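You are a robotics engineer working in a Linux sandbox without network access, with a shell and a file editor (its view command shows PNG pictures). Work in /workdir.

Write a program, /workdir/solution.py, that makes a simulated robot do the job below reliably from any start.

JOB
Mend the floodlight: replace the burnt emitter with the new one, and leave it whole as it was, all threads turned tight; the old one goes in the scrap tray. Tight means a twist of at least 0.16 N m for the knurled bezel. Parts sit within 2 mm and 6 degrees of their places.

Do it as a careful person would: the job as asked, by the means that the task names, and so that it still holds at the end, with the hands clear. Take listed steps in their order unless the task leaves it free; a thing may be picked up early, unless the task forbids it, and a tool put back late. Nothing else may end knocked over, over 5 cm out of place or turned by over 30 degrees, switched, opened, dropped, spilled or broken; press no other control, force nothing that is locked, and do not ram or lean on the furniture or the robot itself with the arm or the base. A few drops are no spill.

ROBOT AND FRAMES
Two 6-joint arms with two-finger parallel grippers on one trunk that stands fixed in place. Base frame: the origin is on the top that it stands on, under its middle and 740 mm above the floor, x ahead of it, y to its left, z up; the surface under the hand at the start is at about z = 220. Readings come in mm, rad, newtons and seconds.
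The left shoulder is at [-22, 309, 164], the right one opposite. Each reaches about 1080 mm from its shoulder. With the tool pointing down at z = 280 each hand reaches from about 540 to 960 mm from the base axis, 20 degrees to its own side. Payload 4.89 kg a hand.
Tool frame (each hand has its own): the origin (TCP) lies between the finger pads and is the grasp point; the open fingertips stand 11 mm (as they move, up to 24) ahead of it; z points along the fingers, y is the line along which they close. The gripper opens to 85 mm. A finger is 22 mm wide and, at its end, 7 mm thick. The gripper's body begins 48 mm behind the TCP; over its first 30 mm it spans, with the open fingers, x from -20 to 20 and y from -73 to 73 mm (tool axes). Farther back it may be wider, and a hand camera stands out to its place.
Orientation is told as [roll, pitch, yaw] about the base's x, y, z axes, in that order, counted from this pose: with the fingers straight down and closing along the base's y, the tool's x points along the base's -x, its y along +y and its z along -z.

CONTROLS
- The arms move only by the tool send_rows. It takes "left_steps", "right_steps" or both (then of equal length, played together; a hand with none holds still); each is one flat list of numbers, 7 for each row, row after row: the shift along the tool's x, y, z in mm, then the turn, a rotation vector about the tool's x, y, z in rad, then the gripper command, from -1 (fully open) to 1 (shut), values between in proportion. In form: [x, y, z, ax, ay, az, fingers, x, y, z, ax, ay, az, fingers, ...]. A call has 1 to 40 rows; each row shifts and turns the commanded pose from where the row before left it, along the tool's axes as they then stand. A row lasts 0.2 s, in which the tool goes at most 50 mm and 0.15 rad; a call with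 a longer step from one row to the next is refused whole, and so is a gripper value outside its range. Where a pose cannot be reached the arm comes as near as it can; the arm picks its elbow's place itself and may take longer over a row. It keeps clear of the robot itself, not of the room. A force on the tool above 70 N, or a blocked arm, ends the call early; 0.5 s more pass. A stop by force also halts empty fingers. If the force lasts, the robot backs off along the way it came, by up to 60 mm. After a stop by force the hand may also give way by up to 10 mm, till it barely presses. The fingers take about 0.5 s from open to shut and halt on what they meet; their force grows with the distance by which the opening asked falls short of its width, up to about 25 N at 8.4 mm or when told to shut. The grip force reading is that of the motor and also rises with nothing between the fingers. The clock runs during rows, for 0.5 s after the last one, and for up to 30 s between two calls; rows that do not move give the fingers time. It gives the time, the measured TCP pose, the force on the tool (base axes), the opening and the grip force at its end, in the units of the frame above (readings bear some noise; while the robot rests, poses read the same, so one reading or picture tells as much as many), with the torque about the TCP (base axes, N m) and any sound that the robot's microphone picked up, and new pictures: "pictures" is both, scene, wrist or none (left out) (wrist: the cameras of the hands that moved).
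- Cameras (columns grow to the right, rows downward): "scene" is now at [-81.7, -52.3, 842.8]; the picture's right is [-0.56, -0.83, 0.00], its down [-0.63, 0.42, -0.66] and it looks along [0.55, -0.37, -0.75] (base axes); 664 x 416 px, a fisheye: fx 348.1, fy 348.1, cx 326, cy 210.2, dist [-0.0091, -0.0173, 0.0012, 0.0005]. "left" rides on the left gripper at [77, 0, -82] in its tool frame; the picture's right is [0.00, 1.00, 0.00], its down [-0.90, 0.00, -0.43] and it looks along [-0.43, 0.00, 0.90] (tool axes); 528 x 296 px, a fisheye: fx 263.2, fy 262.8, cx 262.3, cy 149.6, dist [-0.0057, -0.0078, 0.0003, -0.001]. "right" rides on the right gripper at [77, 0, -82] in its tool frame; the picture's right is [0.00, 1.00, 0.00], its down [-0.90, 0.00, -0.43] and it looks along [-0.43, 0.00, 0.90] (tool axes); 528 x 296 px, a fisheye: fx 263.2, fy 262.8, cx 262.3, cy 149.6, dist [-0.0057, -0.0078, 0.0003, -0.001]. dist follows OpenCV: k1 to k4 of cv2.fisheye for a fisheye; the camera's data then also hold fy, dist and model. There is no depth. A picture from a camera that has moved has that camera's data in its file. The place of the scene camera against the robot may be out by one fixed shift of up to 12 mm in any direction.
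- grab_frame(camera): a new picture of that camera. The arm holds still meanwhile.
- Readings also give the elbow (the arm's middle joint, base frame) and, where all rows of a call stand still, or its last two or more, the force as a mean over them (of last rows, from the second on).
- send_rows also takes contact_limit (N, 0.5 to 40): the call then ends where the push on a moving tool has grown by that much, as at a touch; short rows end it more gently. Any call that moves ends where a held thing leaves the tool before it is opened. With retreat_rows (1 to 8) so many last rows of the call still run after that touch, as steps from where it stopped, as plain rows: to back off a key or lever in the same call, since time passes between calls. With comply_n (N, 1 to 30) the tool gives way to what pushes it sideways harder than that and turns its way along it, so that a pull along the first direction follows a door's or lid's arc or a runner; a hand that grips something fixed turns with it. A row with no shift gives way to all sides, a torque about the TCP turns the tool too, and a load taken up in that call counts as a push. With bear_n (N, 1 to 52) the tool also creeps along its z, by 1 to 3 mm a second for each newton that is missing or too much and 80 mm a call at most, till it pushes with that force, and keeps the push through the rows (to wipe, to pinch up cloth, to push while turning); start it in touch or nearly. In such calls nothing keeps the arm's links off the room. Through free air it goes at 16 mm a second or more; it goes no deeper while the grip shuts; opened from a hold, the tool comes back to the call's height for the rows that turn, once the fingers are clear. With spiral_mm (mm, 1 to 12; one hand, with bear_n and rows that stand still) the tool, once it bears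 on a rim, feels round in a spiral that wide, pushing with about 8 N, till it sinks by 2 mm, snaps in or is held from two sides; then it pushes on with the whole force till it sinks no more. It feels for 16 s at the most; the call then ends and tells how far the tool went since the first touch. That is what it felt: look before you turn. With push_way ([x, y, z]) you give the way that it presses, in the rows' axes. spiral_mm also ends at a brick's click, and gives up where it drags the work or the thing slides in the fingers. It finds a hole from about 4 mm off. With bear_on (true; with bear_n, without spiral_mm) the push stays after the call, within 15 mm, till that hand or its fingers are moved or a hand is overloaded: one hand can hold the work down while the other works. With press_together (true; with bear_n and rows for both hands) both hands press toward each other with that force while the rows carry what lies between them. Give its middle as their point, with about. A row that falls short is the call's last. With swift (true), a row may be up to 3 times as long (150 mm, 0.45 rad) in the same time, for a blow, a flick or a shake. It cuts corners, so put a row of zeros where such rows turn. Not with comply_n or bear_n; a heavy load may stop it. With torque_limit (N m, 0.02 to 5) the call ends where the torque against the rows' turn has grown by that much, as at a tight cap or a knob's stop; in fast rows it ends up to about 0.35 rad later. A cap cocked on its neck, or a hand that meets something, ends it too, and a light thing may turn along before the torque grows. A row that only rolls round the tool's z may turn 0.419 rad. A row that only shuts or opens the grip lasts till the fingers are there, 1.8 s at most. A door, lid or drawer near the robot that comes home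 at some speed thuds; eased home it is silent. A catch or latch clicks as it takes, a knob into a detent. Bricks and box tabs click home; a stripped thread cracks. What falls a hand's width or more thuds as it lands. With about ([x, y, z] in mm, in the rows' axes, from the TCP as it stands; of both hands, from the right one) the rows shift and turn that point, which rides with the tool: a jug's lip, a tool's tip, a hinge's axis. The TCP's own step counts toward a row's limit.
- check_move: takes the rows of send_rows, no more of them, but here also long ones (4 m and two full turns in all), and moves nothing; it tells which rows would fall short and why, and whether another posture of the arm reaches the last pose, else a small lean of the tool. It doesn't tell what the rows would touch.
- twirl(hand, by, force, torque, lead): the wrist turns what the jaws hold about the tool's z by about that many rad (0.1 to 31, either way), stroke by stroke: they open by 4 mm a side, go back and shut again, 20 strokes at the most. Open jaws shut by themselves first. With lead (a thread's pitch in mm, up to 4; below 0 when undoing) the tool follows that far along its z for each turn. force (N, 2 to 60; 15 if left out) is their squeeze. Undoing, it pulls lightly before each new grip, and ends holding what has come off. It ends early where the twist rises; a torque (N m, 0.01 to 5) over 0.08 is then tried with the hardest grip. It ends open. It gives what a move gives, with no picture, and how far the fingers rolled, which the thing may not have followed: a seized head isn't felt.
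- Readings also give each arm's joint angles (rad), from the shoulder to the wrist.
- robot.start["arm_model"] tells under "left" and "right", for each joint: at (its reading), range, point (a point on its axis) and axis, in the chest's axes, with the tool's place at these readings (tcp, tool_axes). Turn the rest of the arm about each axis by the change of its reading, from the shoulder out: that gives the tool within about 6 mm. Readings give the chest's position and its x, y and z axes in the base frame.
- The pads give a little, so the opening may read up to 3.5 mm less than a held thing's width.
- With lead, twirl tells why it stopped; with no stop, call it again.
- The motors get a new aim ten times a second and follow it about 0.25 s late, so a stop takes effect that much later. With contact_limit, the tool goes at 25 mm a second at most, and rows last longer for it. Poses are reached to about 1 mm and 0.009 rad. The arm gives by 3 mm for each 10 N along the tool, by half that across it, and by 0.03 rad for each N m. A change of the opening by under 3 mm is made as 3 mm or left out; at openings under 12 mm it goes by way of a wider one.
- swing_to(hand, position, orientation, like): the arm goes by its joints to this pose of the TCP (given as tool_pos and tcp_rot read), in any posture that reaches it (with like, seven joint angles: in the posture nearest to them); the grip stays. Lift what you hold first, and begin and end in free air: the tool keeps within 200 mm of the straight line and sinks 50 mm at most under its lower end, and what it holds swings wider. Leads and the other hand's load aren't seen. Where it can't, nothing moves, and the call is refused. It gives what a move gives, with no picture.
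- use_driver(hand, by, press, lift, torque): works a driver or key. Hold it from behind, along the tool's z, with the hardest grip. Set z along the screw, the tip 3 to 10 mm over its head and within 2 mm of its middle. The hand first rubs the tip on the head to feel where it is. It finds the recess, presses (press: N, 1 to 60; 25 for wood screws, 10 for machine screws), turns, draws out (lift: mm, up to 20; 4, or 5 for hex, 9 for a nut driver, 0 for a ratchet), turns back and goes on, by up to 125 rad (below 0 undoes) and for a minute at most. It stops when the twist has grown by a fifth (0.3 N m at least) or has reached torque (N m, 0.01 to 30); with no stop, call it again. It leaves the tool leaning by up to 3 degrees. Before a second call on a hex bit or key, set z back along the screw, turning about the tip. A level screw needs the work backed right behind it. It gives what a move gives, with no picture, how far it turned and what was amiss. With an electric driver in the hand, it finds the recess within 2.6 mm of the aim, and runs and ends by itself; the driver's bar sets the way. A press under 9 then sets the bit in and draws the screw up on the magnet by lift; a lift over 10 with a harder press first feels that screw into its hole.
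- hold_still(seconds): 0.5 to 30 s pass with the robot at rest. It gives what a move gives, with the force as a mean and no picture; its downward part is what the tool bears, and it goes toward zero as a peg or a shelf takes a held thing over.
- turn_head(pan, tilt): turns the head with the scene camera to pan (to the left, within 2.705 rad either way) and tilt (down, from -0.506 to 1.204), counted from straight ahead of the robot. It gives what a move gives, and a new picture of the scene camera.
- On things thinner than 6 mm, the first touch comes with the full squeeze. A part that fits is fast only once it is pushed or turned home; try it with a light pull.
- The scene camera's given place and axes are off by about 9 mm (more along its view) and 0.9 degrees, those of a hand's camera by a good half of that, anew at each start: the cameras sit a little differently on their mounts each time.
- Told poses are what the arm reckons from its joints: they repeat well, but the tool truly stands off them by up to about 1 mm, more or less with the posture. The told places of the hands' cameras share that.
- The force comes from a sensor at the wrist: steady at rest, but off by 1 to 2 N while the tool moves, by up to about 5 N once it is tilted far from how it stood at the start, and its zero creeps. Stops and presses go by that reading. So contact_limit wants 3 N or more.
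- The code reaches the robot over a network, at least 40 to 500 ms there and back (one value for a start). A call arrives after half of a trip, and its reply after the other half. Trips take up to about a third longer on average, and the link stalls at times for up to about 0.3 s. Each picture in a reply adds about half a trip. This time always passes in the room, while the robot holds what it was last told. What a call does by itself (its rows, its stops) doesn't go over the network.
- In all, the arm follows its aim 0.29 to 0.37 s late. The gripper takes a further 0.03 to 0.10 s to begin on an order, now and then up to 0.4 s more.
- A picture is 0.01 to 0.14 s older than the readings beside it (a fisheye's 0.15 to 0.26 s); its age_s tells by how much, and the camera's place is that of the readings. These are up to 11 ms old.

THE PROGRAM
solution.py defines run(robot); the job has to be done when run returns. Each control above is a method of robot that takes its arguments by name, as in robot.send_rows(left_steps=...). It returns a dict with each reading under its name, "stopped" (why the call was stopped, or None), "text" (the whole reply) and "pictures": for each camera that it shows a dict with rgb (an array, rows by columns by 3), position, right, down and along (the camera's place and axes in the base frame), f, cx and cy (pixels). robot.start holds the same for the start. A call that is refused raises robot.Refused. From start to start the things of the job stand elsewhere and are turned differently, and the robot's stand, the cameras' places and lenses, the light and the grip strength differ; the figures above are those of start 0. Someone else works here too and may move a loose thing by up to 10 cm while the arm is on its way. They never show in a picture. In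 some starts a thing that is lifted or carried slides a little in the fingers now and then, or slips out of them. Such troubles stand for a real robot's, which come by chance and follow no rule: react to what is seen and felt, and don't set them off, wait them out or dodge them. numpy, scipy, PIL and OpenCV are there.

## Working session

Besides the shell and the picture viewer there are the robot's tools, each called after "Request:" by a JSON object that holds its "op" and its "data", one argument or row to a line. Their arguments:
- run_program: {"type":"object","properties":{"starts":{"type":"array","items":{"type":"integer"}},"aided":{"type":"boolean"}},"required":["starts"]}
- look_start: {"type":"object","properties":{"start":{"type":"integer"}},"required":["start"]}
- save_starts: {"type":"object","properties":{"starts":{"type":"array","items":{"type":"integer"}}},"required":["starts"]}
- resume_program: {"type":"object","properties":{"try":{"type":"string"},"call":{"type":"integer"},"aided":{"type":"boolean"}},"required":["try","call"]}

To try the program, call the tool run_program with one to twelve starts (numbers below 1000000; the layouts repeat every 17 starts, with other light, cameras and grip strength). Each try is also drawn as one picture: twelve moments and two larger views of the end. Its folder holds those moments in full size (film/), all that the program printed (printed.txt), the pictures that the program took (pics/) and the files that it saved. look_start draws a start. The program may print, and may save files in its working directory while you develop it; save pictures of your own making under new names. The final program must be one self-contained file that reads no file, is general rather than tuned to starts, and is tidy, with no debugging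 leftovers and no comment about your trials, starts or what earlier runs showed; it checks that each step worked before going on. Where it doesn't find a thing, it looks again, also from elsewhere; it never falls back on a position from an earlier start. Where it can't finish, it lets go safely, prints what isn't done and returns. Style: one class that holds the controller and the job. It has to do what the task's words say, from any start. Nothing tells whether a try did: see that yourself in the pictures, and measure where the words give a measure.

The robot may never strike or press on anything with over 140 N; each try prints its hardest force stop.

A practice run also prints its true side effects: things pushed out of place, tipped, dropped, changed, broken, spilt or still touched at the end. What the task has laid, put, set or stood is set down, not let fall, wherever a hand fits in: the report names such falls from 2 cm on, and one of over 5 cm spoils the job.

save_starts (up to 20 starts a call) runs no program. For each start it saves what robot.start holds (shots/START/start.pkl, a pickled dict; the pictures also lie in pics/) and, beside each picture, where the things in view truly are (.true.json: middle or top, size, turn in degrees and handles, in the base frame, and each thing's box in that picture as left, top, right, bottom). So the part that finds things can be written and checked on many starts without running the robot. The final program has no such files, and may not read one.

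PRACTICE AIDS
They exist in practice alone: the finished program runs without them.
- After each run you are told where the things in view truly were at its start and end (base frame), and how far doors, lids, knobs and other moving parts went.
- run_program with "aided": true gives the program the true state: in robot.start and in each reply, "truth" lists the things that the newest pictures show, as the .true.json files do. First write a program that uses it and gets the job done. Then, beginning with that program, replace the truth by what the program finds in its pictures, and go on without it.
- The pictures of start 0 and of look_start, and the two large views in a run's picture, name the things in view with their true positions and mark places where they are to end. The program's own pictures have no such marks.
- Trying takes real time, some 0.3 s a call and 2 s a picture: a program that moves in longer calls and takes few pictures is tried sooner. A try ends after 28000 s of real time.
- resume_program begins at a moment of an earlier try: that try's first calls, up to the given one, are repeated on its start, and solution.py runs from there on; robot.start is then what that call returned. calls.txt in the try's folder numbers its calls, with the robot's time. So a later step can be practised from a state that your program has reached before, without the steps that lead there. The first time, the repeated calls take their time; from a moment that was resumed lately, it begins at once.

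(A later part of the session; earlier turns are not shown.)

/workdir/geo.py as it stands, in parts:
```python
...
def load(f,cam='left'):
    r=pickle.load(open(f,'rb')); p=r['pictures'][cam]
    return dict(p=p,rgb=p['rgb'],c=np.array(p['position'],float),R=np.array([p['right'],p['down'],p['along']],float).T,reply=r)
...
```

```bash
cd /workdir && cat src/e_motion.py src/f_looking.py
```

```text
# ---------------------------------------------------------------------------- the robot

YAWS = np.arange(-3.7, 1.25, 0.35)  # those of the left tool that keep its wrist off its ends
STILL = [[0.0] * 6]
TRAVEL_HEIGHT = 98.0  # of the hand's lowest point, which takes it over the floodlight
CLUTTER_HEIGHT = 30.0
RIM_OPENING = 43.0  # sets both fingertips on the bezel's rim
TIGHT = 0.32  # N m at the wrist, which also bears the friction under the fingertips' press


class FloodlightRepair:
    """The controller of the arms and the job that it does with them.

    A step that goes wrong raises RuntimeError; it is then begun anew from what the camera sees.
    """

    def __init__(self, robot):
        self.robot = robot
        self.reading = robot.start
        self.grip = -1.0
        self.mount = np.eye(4)  # the hand camera's true pose against its told one
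        self.held = None  # the part in the fingers
        self.hold = None  # its pose in the tool's frame
        self.poses = {}  # where each part was seen last
        self.stack = {part: part.seat for part in (BURNT, LENS, BEZEL)}  # heights on the housing
        self.tray = None
        self.clutter = np.zeros(BENCH.shape[:2], bool)
        self.free_yaws = None  # the housing's place, and the span of tool yaws free over it
        self.rim_level = None  # the TCP's height with the fingertips on the tight bezel

    # ------------------------------------------------------------------------ moving

    def tool(self, hand="left"):
        turn = Rotation.from_euler("xyz", self.reading[hand + "_tcp_rot"]).as_rotvec()
        return rigid(self.reading[hand + "_tool_pos"], turn) @ DOWN

    def yaw(self):
        return tool_numbers(self.tool())[5]

    def opening(self):
        return self.reading["left_width"]

    def arm_base(self, hand):
        return np.add(self.robot.start["arm_model"][hand]["point"][0], self.reading["chest position"])

    def steps(self, rows):
        return [float(value) for row in rows for value in (*row, self.grip)]

    def send(self, rows, **options):
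        """Plays rows with the left hand, and tells why they were stopped, if they were."""
        self.reading = self.robot.send_rows(left_steps=self.steps(rows), **options)
        stopped = self.reading["stopped"]
        if self.held and (self.opening() < 0.5 * self.held.width or "left the tool" in (stopped or "")):
            part, self.held = self.held, None
            self.poses[part] = self.tool() @ self.hold
            raise RuntimeError(f"the {part.name} slipped out of the fingers")
        return stopped

    def follow(self, goals, step=35.0, **options):
        """Moves through the poses. With a contact_limit it tells whether a touch ended that."""
        poses = [self.tool()]
        for goal in goals:
            if np.abs(tool_numbers(goal) - tool_numbers(poses[-1])).max() > 0.02:
                poses += between(poses[-1], goal, min(step, 20.0) if self.held else step, 0.13)
        for first in range(1, len(poses), 38):
            stopped = self.send(rows_through([self.tool()] + poses[first:first + 38]) + 2 * STILL, **options)
            if stopped and "contact_limit" in options:
                return True
            if stopped:
                raise RuntimeError(f"the arm was stopped ({stopped})")
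        if np.linalg.norm((self.tool() - goals[-1])[:3, 3]) > 6:
            raise RuntimeError("the arm fell short of a pose")
        return False

    def close_in(self, goal, gaps):
        """Comes down along the fingers to the last gap before the goal; tells of a touch.

        Each stop scatters a little, so each stage takes back less of the miss than the one before.
        """
        for stage, gap in enumerate(gaps):
            miss = tool_numbers(self.tool()) - tool_numbers(backed(goal, -(inverse(goal) @ self.tool())[2, 3]))
            aim = tool_from(tool_numbers(backed(goal, gap)) + miss * stage / (stage + 1.5))
            if self.follow([aim], step=5.0, contact_limit=5):
                return True
        return False

    def touch_down(self, goal):
        """Goes down gently till the hand's load bears; tells how high over the goal that was."""
        depth = self.tool()[2, 3] - goal[2, 3] + 4
        if not self.follow([raised(self.tool(), -depth)], step=0.8, contact_limit=3.5):
            raise RuntimeError("nothing bears where something should")
        return self.tool()[2, 3] - goal[2, 3]

    def set_opening(self, opening):
        if abs(self.grip - (1 - 2 * opening / 85)) > 0.01:
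            self.grip = 1 - 2 * opening / 85
            self.send(STILL)

    def rise(self):
        self.follow([self.lifted(self.tool())])

    def park_right_arm(self):
        """Folds the right arm away behind its base, with its shoulder turned from the bench."""
        x, y, _, _, _, yaw = tool_numbers(self.tool())
        self.follow([hand_at(x, y, 380, yaw), hand_at(330, 150, 380, yaw)])
        base, start = self.arm_base("right"), self.tool("right")
        bearing = np.arctan2(start[1, 3] - base[1], start[0, 3] - base[0])
        goals = [raised(start, max(400 - start[2, 3], 0))]
        for angle in np.linspace(bearing, 3.0, 32):
            goals.append(hand_at(base[0] + 270 * np.cos(angle), base[1] + 270 * np.sin(angle), 450,
                                 angle - bearing + yaw_of(start @ DOWN)))
        poses = [start]
        for goal in goals:
            count = int(np.linalg.norm((goal - poses[-1])[:3, 3]) / 40) + 1
            poses += [rigid(place, turn_of(goal))
                      for place in np.linspace(poses[-1][:3, 3], goal[:3, 3], count + 1)[1:]]
        for first in range(1, len(poses), 40):
            rows = rows_through([self.tool("right")] + poses[first:first + 40])
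            self.reading = self.robot.send_rows(right_steps=self.steps(rows))
            if self.reading["stopped"]:
                raise RuntimeError("the right arm was stopped")

    # ------------------------------------------------------------------------ planning

    def lifted(self, tool):
        """The tool pose, raised if need be so that the hand and its load can travel."""
        points = hand_points(self.opening())
        if self.held:
            points = np.vstack([points, apply(self.hold, body_points(self.held))])
        return raised(tool, max(TRAVEL_HEIGHT - apply(tool, points)[:, 2].min(), 0))

    def obstacles(self, spared):
        """What stands on the bench, as rows of x, y, radius and height."""
        rows = [(0, 0, 60, 900)] + [(*self.arm_base(hand)[:2], 85, 260) for hand in ("left", "right")]
        clutter = self.clutter.copy()
        for part, pose in self.poses.items():
            if part is HOUSING and not (spared is HOUSING or spared in self.stack):
                rows += [(*pose[:2, 3], 44, 42), (*pose[:2, 3], 30, 92)]
            if part is self.held or part in self.stack:
                continue
            middle = apply(pose, (0, 0, part.height / 2))
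            if part in (spared, HOUSING):
                clutter &= ~around(middle, part.radius + 8)
            else:
                rows.append((*middle[:2], part.radius + 3, apply(pose, body_points(part))[:, 2].max()))
        cells = BENCH[::4, ::4][clutter[::4, ::4]]
        return np.vstack([rows, np.column_stack([cells, np.tile((4, CLUTTER_HEIGHT), (len(cells), 1))])])

    def room(self, tool, opening, obstacles):
        """How far the hand there stays from things, the leaflets and the cabinet, up to 15 mm."""
        points = apply(tool, hand_points(opening))
        near = obstacles[(np.linalg.norm(obstacles[:, :2] - tool[:2, 3], axis=1) < obstacles[:, 2] + 140)
                         & (obstacles[:, 3] > points[:, 2].min() - 15)]
        beside = np.linalg.norm(points[:, None, :2] - near[:, :2], axis=2) - near[:, 2]
        things = np.maximum(beside, points[:, 2:] - near[:, 3]).min(initial=15)
        leaflets = (0.58 * points[:, 2] - 0.81 * (points[:, 0] - 350)).min()
        return min(things, leaflets, points[:, 1].min() - BENCH[0, 0, 1])

    def reachable(self, goals):
        poses = [self.tool()]
        for goal in goals:
            poses += between(poses[-1], goal, 120, 0.45)
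        reply = self.robot.check_move(left_steps=self.steps(rows_through(poses)[:40]))
        return not any("short" in key for key in reply)

    def route(self, poses):
        """A way over the bench to the first pose, from which the arm reaches the others, or None."""
        up, over = self.lifted(self.tool()), self.lifted(poses[0])
        open_air = [tool_from([235, np.clip(y, -200, 100), max(z, 140), 0, 0, yaw])
                    for _, y, z, _, _, yaw in map(tool_numbers, (up, over))]
        for way in ([up, over, poses[0]], [up, *open_air, over, poses[0]]):
            if self.reachable(way + poses[1:]):
                return way
        return None

    def go_to_best(self, options):
        """Of (cost, poses) options, goes to the start of the cheapest in reach, and gives its poses."""
        for _, poses in sorted(options, key=lambda option: option[0])[:60]:
            way = self.route(poses)
            if way:
                self.follow(way)
                return poses
        raise RuntimeError("the place is out of reach")

    def housing_yaws(self):
        """The ends of the widest span of yaws through which the tool can turn on the housing."""
        housing = self.poses[HOUSING]
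        if self.free_yaws is None or apart(self.free_yaws[0], housing) > 10:
            free = [self.route([hand_at(*housing[:2, 3], z, yaw) for z in (145, 85)]) is not None
                    for yaw in YAWS]
            spans, count = ndimage.label(free)
            if not count:
                raise RuntimeError("the floodlight is out of reach")
            widest = YAWS[spans == 1 + np.bincount(spans)[1:].argmax()]
            self.free_yaws = housing, (widest[0], widest[-1])
        return self.free_yaws[1]

    # ------------------------------------------------------------------------ looking

    def look(self):
        picture = self.robot.grab_frame(camera="left")["pictures"]["left"]
        fingers = [apply(self.tool(), points) for points in finger_boxes(self.opening())]
        return covered(make_view(picture, self.mount), fingers)

    def look_past_load(self):
        """Measures how the part sits in the fingers, and gives the view of what lies beyond it."""
        view, shape = self.look(), SHAPES[self.held]
        guesses = [raised(self.tool() @ self.hold @ standing(0, 0, 0, yaw), z)
                   for z in (0, -3, -6, 3) for yaw in (0, -0.12, 0.12)]
        guesses = guesses[:1] + best_poses([view], shape, guesses, 6, 1.5)[:3]
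        pose = best_fit([view], shape, guesses, HELD)
        if support([view], shape, pose) < 0.25:
            raise RuntimeError(f"the {self.held.name} sits askew in the fingers")
        self.hold = inverse(self.tool()) @ pose
        return covered(view, [apply(pose, body_points(self.held))])

    def views_of(self, place, count, height=125.0):
        """Views of a place from above, each from another side."""
        self.rise()
        self.set_opening(85)
        views, obstacles = [], self.obstacles(None)
        for _ in range(count):
            options = []
            for yaw, shift in product(YAWS, [(0, 0), (-35, 0), (-20, 55), (-20, -55), (35, 0)]):
                pose = hand_at(*place[:2], height, yaw) @ rigid((*shift, 0))
                eye = apply(pose, (77, 0, -82))
                base = min([np.linalg.norm(eye - view.camera[:3, 3]) for view in views] + [110])
                options.append((5 * abs(yaw - self.yaw()) + 0.3 * np.hypot(*shift) - base
                                - 3 * self.room(pose, 85, obstacles), [pose]))
            self.go_to_best(options)
            views.append(self.look())
        return views

    def survey(self, elsewhere=False):
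        """Views of the whole bench from high up; they renew the map of its clutter."""
        self.rise()
        self.set_opening(85)
        stops = [(235, y, 290, -np.pi) for y in (90, -110, -310)]
        if elsewhere:
            stops = [(x, y, 260, -1.57) for y in (-300, -130, 40, 200) for x in (150, 260)]
        views = []
        for stop in sorted(stops, key=lambda stop: abs(stop[1] - np.sign(self.tool()[1, 3] + 110) * 500)):
            way = self.route([hand_at(*stop)])
            if way:
                self.follow(way)
                views.append(self.look())
        if not views:
            raise RuntimeError("the hand can't get over the bench")
        self.clutter = clutter_map(views) & (self.clutter if elsewhere else True)
        return views

    def housing_shape(self):
        return stacked((HOUSING_SHAPE, 0), *[(SHAPES[part], z) for part, z in self.stack.items()])

    def find_floodlight(self):
        """Finds the whole floodlight, and calibrates the hand camera's mount on it."""
        shape = self.housing_shape()
        for elsewhere in (False, True):
            overview = self.survey(elsewhere)
            for place in ring_places(overview, (22, 29.7), 87.5, 3):
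                views = self.views_of(place, 1, 220)
                guess = match_standing(views, shape, standing(*place, 0), 27)
                if support(views, shape, guess) < 0.4:
                    continue
                self.poses[HOUSING] = guess
                views += self.views_of(guess[:2, 3], 5, 135)
                correction = calibrate(views, shape, guess)
                views = remounted(views, correction)
                pose = match_standing(views, shape, guess, 15)
                if min(support([view], shape, pose) for view in views) > 0.45:
                    self.mount = self.mount @ correction
                    self.poses[HOUSING] = pose
                    self.clutter = clutter_map(remounted(overview, correction))
                    return
        raise RuntimeError("the floodlight isn't to be seen")

    def housing_in(self, views, span):
        """Fits the housing near its last place; tells whether the views bear that out."""
        shape, earlier = self.housing_shape(), self.poses[HOUSING]
        pose = fit(views, shape, earlier, STANDING)[0]
        if span:
            pose = best_fit(views, shape, [pose, match_standing(views, shape, earlier, span)], STANDING)
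        if min(support([view], shape, pose) for view in views) < 0.33:
            return False
        self.poses[HOUSING] = nearest_half_turn(standing(*pose[:2, 3], 0, yaw_of(pose)), earlier)
        return True

    def locate_housing(self):
        """Looks at the housing, wherever it stands now, and gives the views of it."""
        for place in self.places_for(HOUSING):
            views = self.views_of(place, 2, 135)
            earlier = self.poses[HOUSING]
            self.poses[HOUSING] = standing(*place, 0, yaw_of(earlier))
            if self.housing_in(views, 18):
                return views
            self.poses[HOUSING] = earlier
        raise RuntimeError("the housing isn't to be seen")

    def places_for(self, part):
        """Yields where a part may be: where it was last, then what surveys of the bench suggest."""
        if part in self.poses:
            yield apply(self.poses[part], (0, 0, part.height / 2))[:2]
        for elsewhere in (False, True):
            views = self.survey(elsewhere)
            if part is HOUSING:
                shape = self.housing_shape()
                poses = [match_standing(views, shape, standing(*place, 0), 15)
                         for place in ring_places(views, (25, 29), 75 if BEZEL in self.stack else 62, 8)]
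                marks = [support(views, shape, pose) for pose in poses]
            else:
                poses = [match_lying(views, part, (*place, 0), 0.55)
                         for place in ring_places(views, (part.radius,), part.height / 2, 8)]
                marks = [self.likeness(views, part, pose) for pose in poses]
            for index in np.argsort(marks)[::-1][:2]:
                yield apply(poses[index], (0, 0, part.height / 2))[:2]

    def likeness(self, views, part, pose):
        return support(views, SHAPES[part], pose)

    def locate(self, part):
        """Looks at a part, wherever it is now, and gives its pose."""
        if part in self.stack:
            views = self.locate_housing()
            pose = fit(views, SHAPES[part], raised(self.poses[HOUSING], self.stack[part]), SEATED)[0]
            if support(views, SHAPES[part], pose) > 0.3:
                if part is BURNT:
                    pose = by_its_mark(views, pose)
                    self.poses[HOUSING] = nearest_half_turn(self.poses[HOUSING], pose)
                self.poses[part] = pose
                return pose
            del self.stack[part]
        for place in self.places_for(part):
            views = self.views_of(place, 2)
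            pose = match_lying(views, part, (*place, 0), 0.55)
            if self.likeness(views, part, pose) > 0.45:
                if part is NEW:
                    pose = by_its_mark(views, pose)
                self.poses[part] = pose
                return pose
        raise RuntimeError(f"the {part.name} isn't to be seen")

    def locate_tray(self):
        for elsewhere in (False, True):
            views = self.survey(elsewhere)
            guess = find_tray(views)
            if guess is not None:
                self.tray = fit(views, TRAY_SHAPE, best_poses(views, TRAY_SHAPE, [guess], 9, 1.5)[0], STANDING)[0]
                return
        raise RuntimeError("the scrap tray isn't to be seen")
```

```bash
cd /workdir && cat src/g_job.py src/z_dev.py build.sh
```

```text
    # ------------------------------------------------------------------------ handling

    def seat_options(self, part, hold):
        """(cost, tool pose) for both ways to seat a part so held; as it was before is cheaper."""
        low, high = self.housing_yaws()
        options = []
        for turn in (0, np.pi):
            goal = self.poses[HOUSING] @ standing(0, 0, part.seat, turn) @ inverse(hold)
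            yaw = tool_numbers(goal)[5]
            beyond = max(low - yaw, yaw - high, 0)
            options.append((100 * beyond + (12 if turn and part is NEW else 0), goal))
        return options

    def take(self, part, to_seat=False):
        """Picks a part up from above, and lifts it just clear."""
        pose, obstacles = self.locate(part), self.obstacles(part)
        options = []
        for yaw in YAWS:
            grasp = pose @ hand_at(0, 0, part.depth, yaw - yaw_of(pose))
            cost = abs(yaw - self.yaw()) - 2 * self.room(grasp, part.opening, obstacles)
            if to_seat and part is not BEZEL:
                cost += min(option[0] for option in self.seat_options(part, inverse(grasp) @ pose))
            options.append((cost, [backed(grasp, 45), grasp]))
        self.set_opening(part.opening)
        grasp = self.go_to_best(options)[-1]
        view = self.look()
        seen = fit([view], SHAPES[part], pose, (2, 0, 0, 0.05))[0]
        if support([view], SHAPES[part], seen) < 0.25 or apart(seen, pose) > 2.5:
            raise RuntimeError(f"the {part.name} has been moved")
        if self.close_in(grasp, (18, 8, 0)):
            raise RuntimeError(f"the fingers met something on their way to the {part.name}")
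        self.close_on(part, pose)
        if part is LENS and BURNT in self.stack:
            self.free_lens()
        else:
            self.ease_up()
        self.stack.pop(part, None)
        self.clutter &= ~around(pose[:2, 3], part.radius + 8) if pose[2, 3] < 5 else True

    def close_on(self, part, pose):
        self.set_opening(0)
        if abs(self.opening() - part.width) > 3.5:
            self.set_opening(part.opening)
            raise RuntimeError(f"the fingers missed the {part.name}")
        self.held, self.hold = part, inverse(self.tool()) @ pose
        self.hold[1, 3] = 0

    def ease_up(self):
        """Lifts the held part a little, and sets it back if more than its own weight hangs on it."""
        start, force = self.tool(), self.reading["left_force"][2]
        self.follow([raised(start, 6)], step=2.0)
        if min(force, 0) - 2.5 > self.reading["left_force"][2]:
            part = self.held
            self.follow([start], step=2.0)
            self.let_go()
            raise RuntimeError(f"the {part.name} isn't free yet")

    def free_lens(self):
        """Lifts the lens plate a little; while the emitter clings to it, sets it back and takes it anew."""
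        for _ in range(4):
            start, lens = self.tool(), self.tool() @ self.hold
            before = self.look()
            self.ease_up()
            after = self.look()
            if stub_is_gone(before, after, lens):
                return
            self.touch_down(start)
            self.let_go()
            self.follow([start], step=2.0)
            self.close_on(LENS, lens)
        raise RuntimeError("the burnt emitter clings to the lens plate")

    def let_go(self):
        part, self.held = self.held, None
        self.poses[part] = self.tool() @ self.hold
        self.set_opening(part.opening)
        self.send(2 * STILL)

    def set_down_options(self, places, floor, turns=YAWS):
        """Options to stand the held part upright at one of these (cost, place) choices."""
        obstacles, options = self.obstacles(None), []
        upright = rigid(turn=turn_of(self.hold @ standing(0, 0, 0, -yaw_of(DOWN @ self.hold))))
        for (cost, place), yaw in product(places, turns):
            goal = standing(*place, floor, yaw + yaw_of(DOWN @ self.hold)) @ inverse(self.hold)
            room = self.room(goal, self.held.opening, obstacles)
            options.append((cost + 8 * abs(yaw - self.yaw()) - 10 * room, [self.lifted(goal), goal]))
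        return options

    def free_places(self):
        """(cost, place) for bare spots on the bench where a hand can work, the nearest first."""
        taken = self.clutter | around(self.arm_base("right"), 190) | around(self.poses[HOUSING][:2, 3], 65)
        for part, pose in self.poses.items():
            if part is not self.held:
                taken |= around(pose[:2, 3], part.radius + 8)
        room = ndimage.distance_transform_edt(np.pad(~taken, 1))[1:-1, 1:-1] * CELL
        places = BENCH[::12, ::12][(room[::12, ::12] > 52) & (BENCH[::12, ::12, 0] < 300)]
        costs = np.linalg.norm(places - self.tool()[:2, 3], axis=1)
        return [(costs[index], places[index]) for index in np.argsort(costs)[:12]]

    def set_aside(self):
        """Stands the held part on a bare spot of the bench."""
        for _ in range(4):
            self.rise()
            options = self.set_down_options(self.free_places(), 0)
            hover, goal = self.go_to_best([(cost, [poses[0] @ rigid((-25, 0, 0)), *poses])
                                           for cost, poses in options])[1:]
            spot = goal @ self.hold
            if is_bare(self.look_past_load(), spot[:2, 3]):
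                self.follow([hover])
                if self.stand(spot):
                    return
            self.clutter |= around(spot[:2, 3], 35)
        raise RuntimeError(f"there is no bare spot for the {self.held.name}")

    def stand(self, spot):
        """Lowers the held part to that pose and lets go, unless it bears on something higher."""
        goal = spot @ inverse(self.hold)
        if self.close_in(goal, (8,)) or self.touch_down(goal) > 4:
            self.rise()
            return False
        self.let_go()
        self.rise()
        return True

    def seat(self, part):
        """Puts the held part on the housing, and lets go once it has sunk to its place."""
        rest = part.seat + (4 if part is BEZEL else 0)
        self.rise()
        if part is BEZEL:
            goals = [(abs(yaw - self.yaw()), standing(*self.poses[HOUSING][:2, 3], part.seat,
                                                      yaw + yaw_of(DOWN @ self.hold)) @ inverse(self.hold))
                     for yaw in np.linspace(*self.housing_yaws(), 7)]
        else:
            goals = self.seat_options(part, self.hold)
        hover = TRAVEL_HEIGHT + 12 - part.seat
        poses = self.go_to_best([(cost, [raised(goal, hover) @ rigid((-40, 0, 0)), raised(goal, hover), goal])
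                                 for cost, goal in goals])
        views = [self.look_past_load()]
        if not self.housing_in(views, 12):
            raise RuntimeError("the housing has been moved")
        target = poses[-1] @ self.hold
        for nudge in [(0, 0), (0.9, 0), (-0.9, 0), (0, 0.9), (0, -0.9)]:
            self.follow([poses[1]])
            if not self.housing_in(views + [self.look_past_load()], 0):
                raise RuntimeError("the housing has been moved")
            housing = self.poses[HOUSING]
            if part is BEZEL:
                target = standing(*housing[:2, 3], rest, yaw_of(self.tool() @ self.hold))
            else:
                target = raised(nearest_half_turn(housing, target), rest)
            goal = target @ inverse(self.hold) @ rigid((*nudge, 0))
            mouth = (78 if part is NEW else 84.5) - rest
            if not self.close_in(goal, (mouth + 16, mouth + 9, mouth + 3)) and self.touch_down(goal) < 2.5:
                self.let_go()
                self.stack[part] = rest
                return
            self.follow([raised(self.tool(), mouth + 5)], step=4.0)
        raise RuntimeError(f"the {part.name} doesn't go on")

    # ------------------------------------------------------------------------ the thread

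    def press_rim(self, yaw, press):
        """Presses the fingertips on the bezel's rim, so that the bench holds the housing.

        Gives the twist read in free air.
        """
        self.rise()
        self.set_opening(RIM_OPENING)
        self.go_to_best([(0, [hand_at(*self.poses[HOUSING][:2, 3], 140, yaw)])])
        if not self.housing_in([self.look()], 6):
            raise RuntimeError("the floodlight has been moved")
        rim = self.stack[BEZEL] + 31.5 + fingertip(RIM_OPENING)
        self.close_in(hand_at(*self.poses[HOUSING][:2, 3], rim, yaw), (12, 4))
        zero = self.reading["left_wrist_torque"][2]
        self.send(8 * STILL, bear_n=press, bear_on=True)
        height = self.tool()[2, 3]
        if self.reading["left_force"][2] < 0.7 * press or abs(height - rim) > 4:
            raise RuntimeError("the fingertips missed the bezel's rim")
        if self.rim_level is None:
            self.rim_level = height
        return zero

    def turn_rim(self, angle, pace, press, **limit):
        """Turns the pressed bezel, above 0 to do it up; tells whether the twist ended that."""
        count = int(abs(angle) / pace) + 1
        stopped = self.send(count * [[0, 0, 0, 0, 0, angle / count]], bear_n=press, bear_on=True, **limit)
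        self.stack[BEZEL] = BEZEL.seat + self.tool()[2, 3] - self.rim_level
        return "torque" in (stopped or "")

    def leave_rim(self):
        for _ in range(3):
            if not self.send(3 * [[0, 0, -8, 0, 0, 0]]):
                return

    def bezel_rise(self):
        return self.stack[BEZEL] - BEZEL.seat

    def unscrew(self):
        self.locate_housing()
        low, high = self.housing_yaws()
        if self.bezel_rise() < 0.5:
            self.press_rim(low, 45)
            self.turn_rim(-min(0.8, high - low), 0.06, 45)
            self.leave_rim()
        for _ in range(int(25 / (high - low)) + 2):
            self.press_rim(low, 28)
            rubbed = self.turn_rim(low - high, 0.26, 28, torque_limit=0.12)
            self.leave_rim()
            if self.bezel_rise() > (3.6 if rubbed else 4.3):
                return

    def screw_down(self):
        self.locate_housing()
        low, high = self.housing_yaws()
        for _ in range(int(25 / (high - low)) + 4):
            self.press_rim(high, 28)
            limit = 0.3 if self.bezel_rise() > 3 else 0.12
            firm = self.turn_rim(high - low, 0.15, 28, torque_limit=limit)
            self.leave_rim()
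            if firm and self.bezel_rise() < 1.2:
                return
        raise RuntimeError("the bezel doesn't run down its thread")

    def tighten(self):
        self.screw_down()
        zero = self.press_rim(self.housing_yaws()[1], 45)
        twist = 0.0
        for _ in range(25):
            self.turn_rim(np.clip((TIGHT - twist) / 2.5, 0.02, 0.07), 0.025, 45)
            twist = self.reading["left_wrist_torque"][2] - zero
            if twist >= TIGHT:
                break
        self.leave_rim()
        if twist < TIGHT or self.bezel_rise() > 1:
            raise RuntimeError("the bezel doesn't come tight on its seat")
        print(f"The bezel took {twist:.2f} N m.")

    # ------------------------------------------------------------------------ the job

    def take_off(self, part):
        if part is BEZEL and part in self.stack:
            self.unscrew()
        self.take(part)
        self.set_aside()

    def scrap(self):
        self.locate_tray()
        self.take(BURNT)
        self.rise()
        places = [(np.hypot(x, y), apply(self.tray, (x, y, 0))[:2]) for x, y in product((0, -24, 24), (0, -12, 12))]
        self.clutter &= ~around(self.tray[:2, 3], 45)
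        spot = self.go_to_best(self.set_down_options(places, TRAY_FLOOR))[-1] @ self.hold
        view = self.look_past_load()
        seen = fit([view], TRAY_SHAPE, self.tray, STANDING)[0]
        if support([view], TRAY_SHAPE, seen) < 0.3 or not self.stand(spot):
            raise RuntimeError("the scrap tray has been moved")
        self.clutter |= around(self.tray[:2, 3], 45)
        place = apply(inverse(self.tray), self.locate(BURNT)[:3, 3])
        if (np.abs(place[:2]) > TRAY_SIZE / 2 - 20).any():
            raise RuntimeError("the burnt emitter isn't in the tray")

    def put_on(self, part):
        self.take(part, to_seat=True)
        self.seat(part)
        pose = inverse(self.poses[HOUSING]) @ self.locate(part)
        if part not in self.stack or abs(pose[2, 3] - self.stack[part]) > 2.5 or tilt_of(pose) > 0.07:
            raise RuntimeError(f"the {part.name} doesn't sit right")

    def persist(self, step, *parts):
        """Does a step, anew after each trouble; tells whether it got done."""
        for _ in range(6):
            try:
                if self.held:
                    self.set_aside()
                step(*parts)
                return True
            except (RuntimeError, self.robot.Refused) as trouble:
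                print(f"Trouble: {trouble}.")
        return False

    def run(self):
        steps = [("move the right arm away", self.park_right_arm),
                 ("find the floodlight", self.find_floodlight),
                 ("take the bezel off", self.take_off, BEZEL),
                 ("take the lens plate off", self.take_off, LENS),
                 ("put the burnt emitter in the scrap tray", self.scrap),
                 ("put the new emitter on", self.put_on, NEW),
                 ("put the lens plate back", self.put_on, LENS),
                 ("put the bezel back", self.put_on, BEZEL),
                 ("tighten the bezel", self.tighten)]
        while steps and self.persist(*steps[0][1:]):
            steps.pop(0)
        self.rise()
        self.follow([raised(self.tool(), 80)])
        print("Not done: " + "; ".join(step[0] for step in steps) if steps else "The floodlight is mended.")


def run(robot):
    FloodlightRepair(robot).run()


# ---- development harness
import pickle, sys, time, traceback
np.set_printoptions(suppress=True, linewidth=200, precision=1)
LOG=[]; TRUTH={}; DEPTH=[0]
def _fmt(x):
    if isinstance(x,Part): return x.name
    if isinstance(x,np.ndarray) and x.shape==(4,4): return f"<{x[:3,3].round(1)} y{np.degrees(yaw_of(x)):.1f} t{np.degrees(tilt_of(x)):.1f}>"
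    if isinstance(x,float): return f"{x:.2f}"
    if isinstance(x,View): return 'view'
    if isinstance(x,(list,tuple)): return f"[{len(x)}]" if len(x)>3 or any(isinstance(q,(View,np.ndarray,tuple)) for q in x) else str(np.round(x,2))
    return str(x)
def _truth():
    return ' '.join(f"{n[:3]}{[int(c) for c in TRUTH[n]['centre']]}{TRUTH[n]['yaw']:.0f}/{TRUTH[n]['tilt']}".replace(', ',',') for n in ('floodlight housing','knurled bezel','lens plate','burnt emitter','emitter') if n in TRUTH)
class Spy:
    def __init__(s,r): s.r=r; s.start=r.start; s.Refused=r.Refused; s.n=0; s.checks=0
    def __getattr__(s,k):
        def f(**kw):
            r=getattr(s.r,k)(**kw); s.n+=1
            if k=='check_move': s.checks+=1
            if k=='grab_frame':
                j=s.job
                for t in r.get('truth',[]): TRUTH[t['name']]=t
                names=[f.name for f in traceback.extract_stack() if f.name not in('f','w','look','persist','run','<module>')][-3:]
                LOG.append(dict(tag='/'.join(names),call=s.n,picture=r['pictures']['left'],tool=j.tool(),opening=j.opening(),truth=r.get('truth',[]),mount=j.mount,held=j.held and j.held.name,hold=j.hold,poses={p.name:q for p,q in j.poses.items()},stack={p.name:q for p,q in j.stack.items()},tray=j.tray))
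            if k=='send_rows' and 'heard' in r['text']: print('      HEARD',[l for l in r['text'].split('\n') if 'heard' in l])
            return r
        return f
def _wrap(name,after=None):
    g=getattr(FloodlightRepair,name)
    def w(self,*a,**k):
        try: r=g(self,*a,**k)
        except RuntimeError as e:
            print(f"#{self.robot.n} {name}({', '.join(map(_fmt,a))}) !! {e} | {_truth() if name=='locate' else ''}"); raise
        print(f"#{self.robot.n} p{len(LOG)} {self.reading['clock']:.0f}s {name}({', '.join(map(_fmt,a))}) -> {_fmt(r)} {after(self) if after else ''}")
        return r
    setattr(FloodlightRepair,name,w)
_st=lambda j:f"z{j.tool()[2,3]:.1f} F{j.reading['left_force']} T{j.reading['left_wrist_torque'][2]} w{j.opening()}"
for n in ('take','seat','set_aside','stand','housing_yaws_','unscrew','screw_down','scrap','locate_tray','survey'):
    if hasattr(FloodlightRepair,n): _wrap(n)
_wrap('find_floodlight',lambda j:f"{_fmt(j.poses[HOUSING])} mount {j.mount[:3,3]} {np.degrees(turn_of(j.mount))}")
_wrap('locate',lambda j:_truth())
_wrap('housing_in',lambda j:_fmt(j.poses[HOUSING]))
_wrap('look_past_load',lambda j:_fmt(DOWN@j.hold))
for n in ('touch_down','press_rim','ease_up','close_on'): _wrap(n,_st)
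_wrap('turn_rim',lambda j:_st(j)+f" rise {j.bezel_rise():.2f} yaw {j.yaw():.2f}")
_sup=support
def run(robot):
    r=Spy(robot); j=FloodlightRepair(r); r.job=j
    try: j.run()
    finally:
        print('calls',r.n,'checks',r.checks,'pics',len(LOG),_truth())
        pickle.dump(LOG,open('log.pkl','wb'))
#!/bin/bash
cd /workdir; cat src/[a-g]_*.py > solution.py
[ "$1" = dev ] && cat src/z_dev.py >> solution.py
python3 -m py_compile solution.py && wc -l solution.py
```

```bash
cd /workdir && ls runs/028_start11 runs/028_start11/film && sed -n 222,245p runs/028_start11/calls.txt | cut -c1-260; cat lib.py data.py last.sh
```

```text
runs/028_start11:
calls.txt
film
film.png
log.pkl
pics
printed.txt
solution.py

runs/028_start11/film:
00_0s.png
01_31s.png
02_57s.png
03_82s.png
04_120s.png
05_163s.png
06_221s.png
07_274s.png
08_339s.png
09_418s.png
10_548s.png
11_678s.png
222 376.5 s send_rows
223 376.8 s check_move
224 380.3 s send_rows
225 380.5 s grab_frame
226 382.6 s send_rows
227 382.8 s grab_frame
228 385.2 s send_rows
229 386.9 s send_rows
230 388.6 s send_rows
231 392.6 s send_rows
232 393.9 s send_rows
233 395.2 s send_rows
234 396.7 s send_rows
235 398.3 s send_rows
236 398.6 s check_move
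237 400.3 s send_rows
238 400.5 s grab_frame
239 401.0 s check_move
240 405.1 s send_rows
241 405.4 s grab_frame
242 406.3 s check_move
243 408.8 s send_rows
244 409.1 s grab_frame
245 409.5 s check_move
for f in 'a_geometry b_shapes c_vision d_bench'.split(): exec(compile(open(f'/workdir/src/{f}.py').read(),f,'exec'))
import data,pickle,time
def view_of(e,mount=np.eye(4),margin=8):
    cov=[apply(e['tool'],b) for b in finger_boxes(e['opening'])]+list(e.get('covers',[]))
    return covered(make_view(e['picture'],mount),cov,margin)
def overlay(v,shape,pose,half=70,sc=3):
    _,uv,n=edges_in(v,shape,pose)
    c=project(v,apply(pose,shape.edges[:,:3].mean(0))).astype(int)-half
    c=np.clip(c,-290,500)
    pad=np.pad(v.image.astype(np.uint8),((300,400),(300,400),(0,0)))
    im=cv2.resize(pad[300+c[1]:300+c[1]+2*half,300+c[0]:300+c[0]+2*half],None,fx=sc,fy=sc,interpolation=cv2.INTER_CUBIC)[...,::-1].copy()
    if len(uv):
        off,w=edge_offsets(v,uv,n,1.5)
        for p,o,ww in zip(uv,off,w):
            q=(p-c+.5)*sc-.5
            cv2.circle(im,(int(q[0]*16),int(q[1]*16)),12,(0,255,0) if abs(o)<.6 and ww>.4 else (0,0,255),-1,cv2.LINE_AA,4)
    return im
def sheet(ims,cols,out='/workdir/v/a.png'):
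    ims=list(ims)
    while len(ims)%cols: ims.append(ims[0]*0)
    cv2.imwrite(out,np.vstack([np.hstack(ims[i:i+cols]) for i in range(0,len(ims),cols)]))
import glob,pickle
def logs():
    out={}
    for f in sorted(glob.glob('/workdir/runs/02[345]_start*/log.pkl')):
        out[int(f.split('start')[1].split('/')[0])]=pickle.load(open(f,'rb'))
    return dict(sorted(out.items()))
def truth(log):
    t={}
    for e in log:
        for x in e['truth']: t[x['name']]=x
    return t
#!/bin/bash
d=$(ls -d runs/*/ | tail -${1:-1} | head -1); echo $d; grep -v "joints allow a turn about the tool's z of: \[[-0-9., ]*\]\"\]$" $d/printed.txt | cut -c1-${2:-260}
```

```bash
cd /workdir && cat > show.py <<'E'
import sys,pickle,glob,cv2,numpy as np
run=glob.glob(f'runs/{sys.argv[1]}*')[0]
L=pickle.load(open(run+'/log.pkl','rb'))
idx=[int(a) for a in sys.argv[2:]]
ims=[]
for i in idx:
    e=L[i-1]; im=e['picture']['rgb'][...,::-1].copy()
    cv2.putText(im,f"p{i} #{e['call']} {e['tag']}",(4,12),0,0.4,(0,0,255),1); ims.append(im)
cols=2 if len(ims)<=4 else 3
while len(ims)%cols: ims.append(ims[0]*0)
cv2.imwrite('v/a.png',np.vstack([np.hstack(ims[i:i+cols]) for i in range(0,len(ims),cols)]))
E
python3 show.py 028 42 43 44 45 24 25; python3 - <<'E'
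import pickle
L=pickle.load(open('/workdir/runs/028_start11/log.pkl','rb'))
for i in (41,42,43,44):
    print(i+1,[(t['name'],t['centre'],t['yaw']) for t in L[i]['truth'] if 'hous' in t['name'] or t['name']=='emitter'])
E
```

```text
42 [('floodlight housing', [185.0, -136.0, 39.0], -92.0), ('emitter', [213.0, -162.0, 117.0], 88.0)]
43 [('floodlight housing', [185.0, -136.0, 39.0], -92.0), ('emitter', [184.0, -135.0, 117.0], 88.0)]
44 [('floodlight housing', [178.0, -142.0, 39.0], -91.0), ('emitter', [179.0, -142.0, 77.0], 89.0)]
45 [('floodlight housing', [178.0, -142.0, 39.0], -91.0), ('emitter', [179.0, -142.0, 77.0], 89.0)]
```

View /workdir/v/a.png

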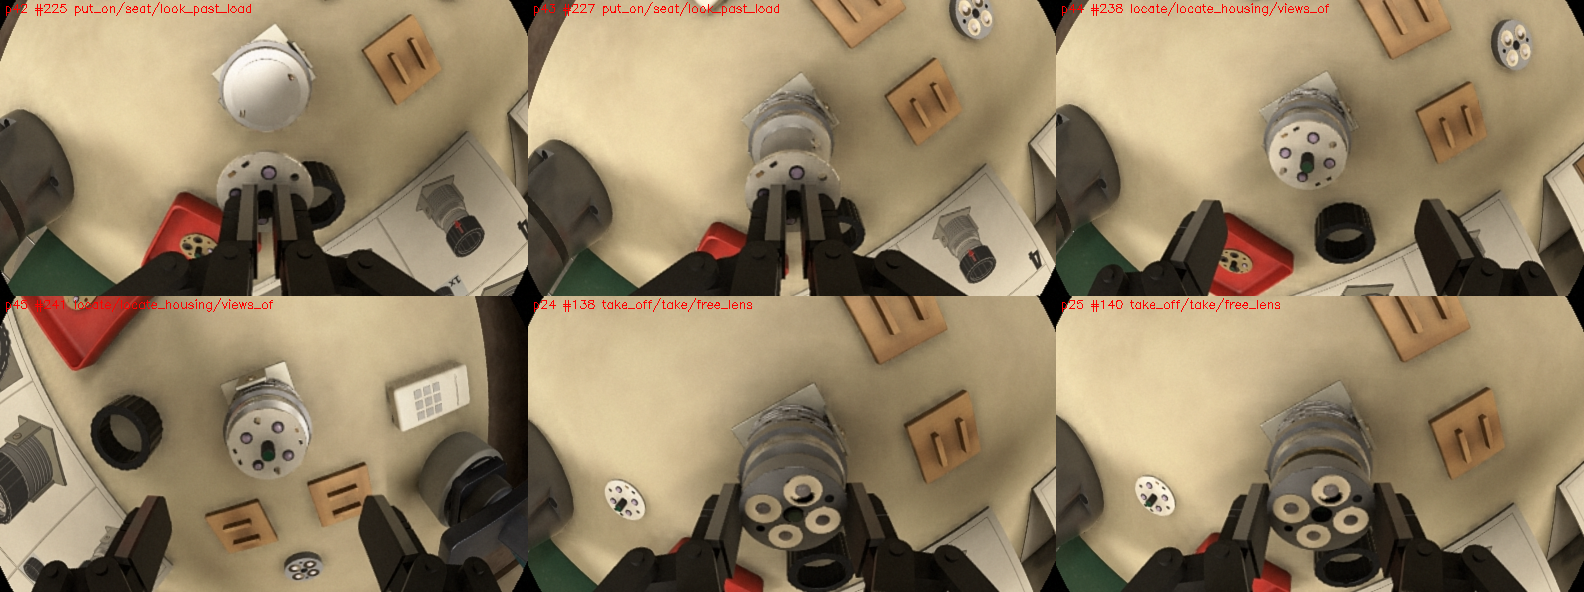

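```bash
cd /workdir && cat > solution.py <<'E'
def run(robot):
    def rep(tag,r):
        t={x['name']:(x['centre'],x['yaw'],x.get('tilt')) for x in r.get('truth',[]) if 'hous' in x['name'] or x['name']=='emitter'}
        print(tag,r['left_tool_pos'],r['left_force'],r['left_wrist_torque'],r['left_width'],r['left_grip_force'],r['stopped'],t)
    g=1-2*24/85
    rep('open',robot.send_rows(left_steps=[0,0,0,0,0,0,g],pictures='wrist'))
    rep('still',robot.send_rows(left_steps=[0,0,0,0,0,0,g]*2,pictures='wrist'))
    for i in range(4):
        rep('up',robot.send_rows(left_steps=[0,0,-6,0,0,0,g]+[0,0,0,0,0,0,g]*2,pictures='wrist'))
    rep('wide',robot.send_rows(left_steps=[0,0,0,0,0,0,-1],pictures='wrist'))
E
```

```text
(no output)
```

Request:
{"op": "resume_program", "data": {
  "try": "028_start11",
  "call": 231,
  "aided": true
}}

```text
start 11: the program ran to its end; ended at 404 s after 7 calls; force stops 0; side effects: none; picture: runs/029_start11/film.png
truly, at the start (base frame, mm): floodlight housing middle [186.0, -135.0, 39.0], turned -92.0 degrees; emitter middle [156.0, -301.0, 8.0], turned 16.0 degrees; lens plate middle [186.0, -135.0, 78.0], turned -92.0 degrees; knurled bezel middle [186.0, -135.0, 72.0], turned -92.0 degrees; burnt emitter middle [186.0, -135.0, 77.0], turned -92.0 degrees; flood scrap top [280.0, -317.0, 4.0], turned -74.0 degrees; leaflet middle [471.0, -198.0, 133.0], turned -87.0 degrees; leaflet middle [487.0, 290.0, 133.0], turned -90.0 degrees; ribbed block middle [248.0, -30.0, 8.0], turned -90.0 degrees; scrap tray middle [280.0, -317.0, 14.0], turned -74.0 degrees
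truly, at the end (base frame, mm): floodlight housing middle [178.0, -142.0, 39.0], turned -91.0 degrees; emitter middle [179.0, -142.0, 77.0], turned 89.0 degrees; lens plate middle [206.0, 60.0, 6.0], turned -92.0 degrees; knurled bezel middle [296.0, -174.0, 16.0], turned -107.0 degrees; burnt emitter middle [283.0, -317.0, 12.0], turned -90.0 degrees; flood scrap top [280.0, -317.0, 4.0], turned -74.0 degrees; ribbed block middle [138.0, -30.0, 8.0], turned -90.0 degrees; ribbed block middle [248.0, -30.0, 8.0], turned -90.0 degrees; white keypad middle [28.0, -105.0, 8.0], turned -89.0 degrees; scrap tray middle [280.0, -317.0, 14.0], turned -74.0 degrees; leaflet middle [471.0, -198.0, 133.0], turned -87.0 degrees; blue balun carton middle [208.0, 290.0, 8.0], turned -86.0 degrees
truly, parts that move: brown mailer right inner wall turns from 90 (shut) to 0 (open) degrees: 0 at the start, 0 to 0 on the way, 0 at the end; brown mailer right wall top turns from 90 (shut) to 0 (open) degrees: 0 at the start, 0 to 0 on the way, 0 at the end; brown mailer right outer wall turns from 90 (shut) to 0 (open) degrees: -0 at the start, -0 to -0 on the way, -0 at the end
open [185.1, -137.5, 98.1] [0.3, -0.4, 0.5] [0.07, 0.05, 0.02] 23.5 0.0 None {'floodlight housing': ([178.0, -142.0, 39.0], -91.0, 0), 'emitter': ([179.0, -142.0, 77.0], 89.0, 0)}
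still [185.1, -137.5, 98.1] [0.5, -0.6, 0.4] [0.1, 0.08, 0.02] 23.5 0.1 None {'floodlight housing': ([178.0, -142.0, 39.0], -91.0, 0), 'emitter': ([179.0, -142.0, 77.0], 89.0, 0)}
up [185.2, -137.5, 104.1] [0.8, -0.6, -0.6] [0.08, 0.12, 0.0] 23.5 0.1 None {'floodlight housing': ([178.0, -142.0, 39.0], -91.0, 0), 'emitter': ([179.0, -142.0, 77.0], 89.0, 0)}
up [185.0, -137.5, 110.5] [0.3, -1.0, -0.2] [0.14, 0.04, 0.01] 23.5 0.0 None {'floodlight housing': ([178.0, -142.0, 39.0], -91.0, 0), 'emitter': ([179.0, -142.0, 77.0], 89.0, 0)}
up [185.1, -137.3, 116.1] [0.5, -0.4, 0.4] [0.06, 0.07, 0.0] 23.5 0.1 None {'floodlight housing': ([178.0, -142.0, 39.0], -91.0, 0), 'emitter': ([179.0, -142.0, 77.0], 89.0, 0)}
up [184.8, -137.6, 122.4] [-0.1, -0.4, -0.1] [0.03, -0.02, -0.01] 23.5 0.1 None {'floodlight housing': ([178.0, -142.0, 39.0], -91.0, 0), 'emitter': ([179.0, -142.0, 77.0], 89.0, 0)}
wide [184.8, -137.6, 122.3] [-0.1, -0.4, -0.2] [0.06, 0.0, 0.0] 85.2 0.1 None {'floodlight housing': ([178.0, -142.0, 39.0], -91.0, 0), 'emitter': ([179.0, -142.0, 77.0], 89.0, 0)}
```

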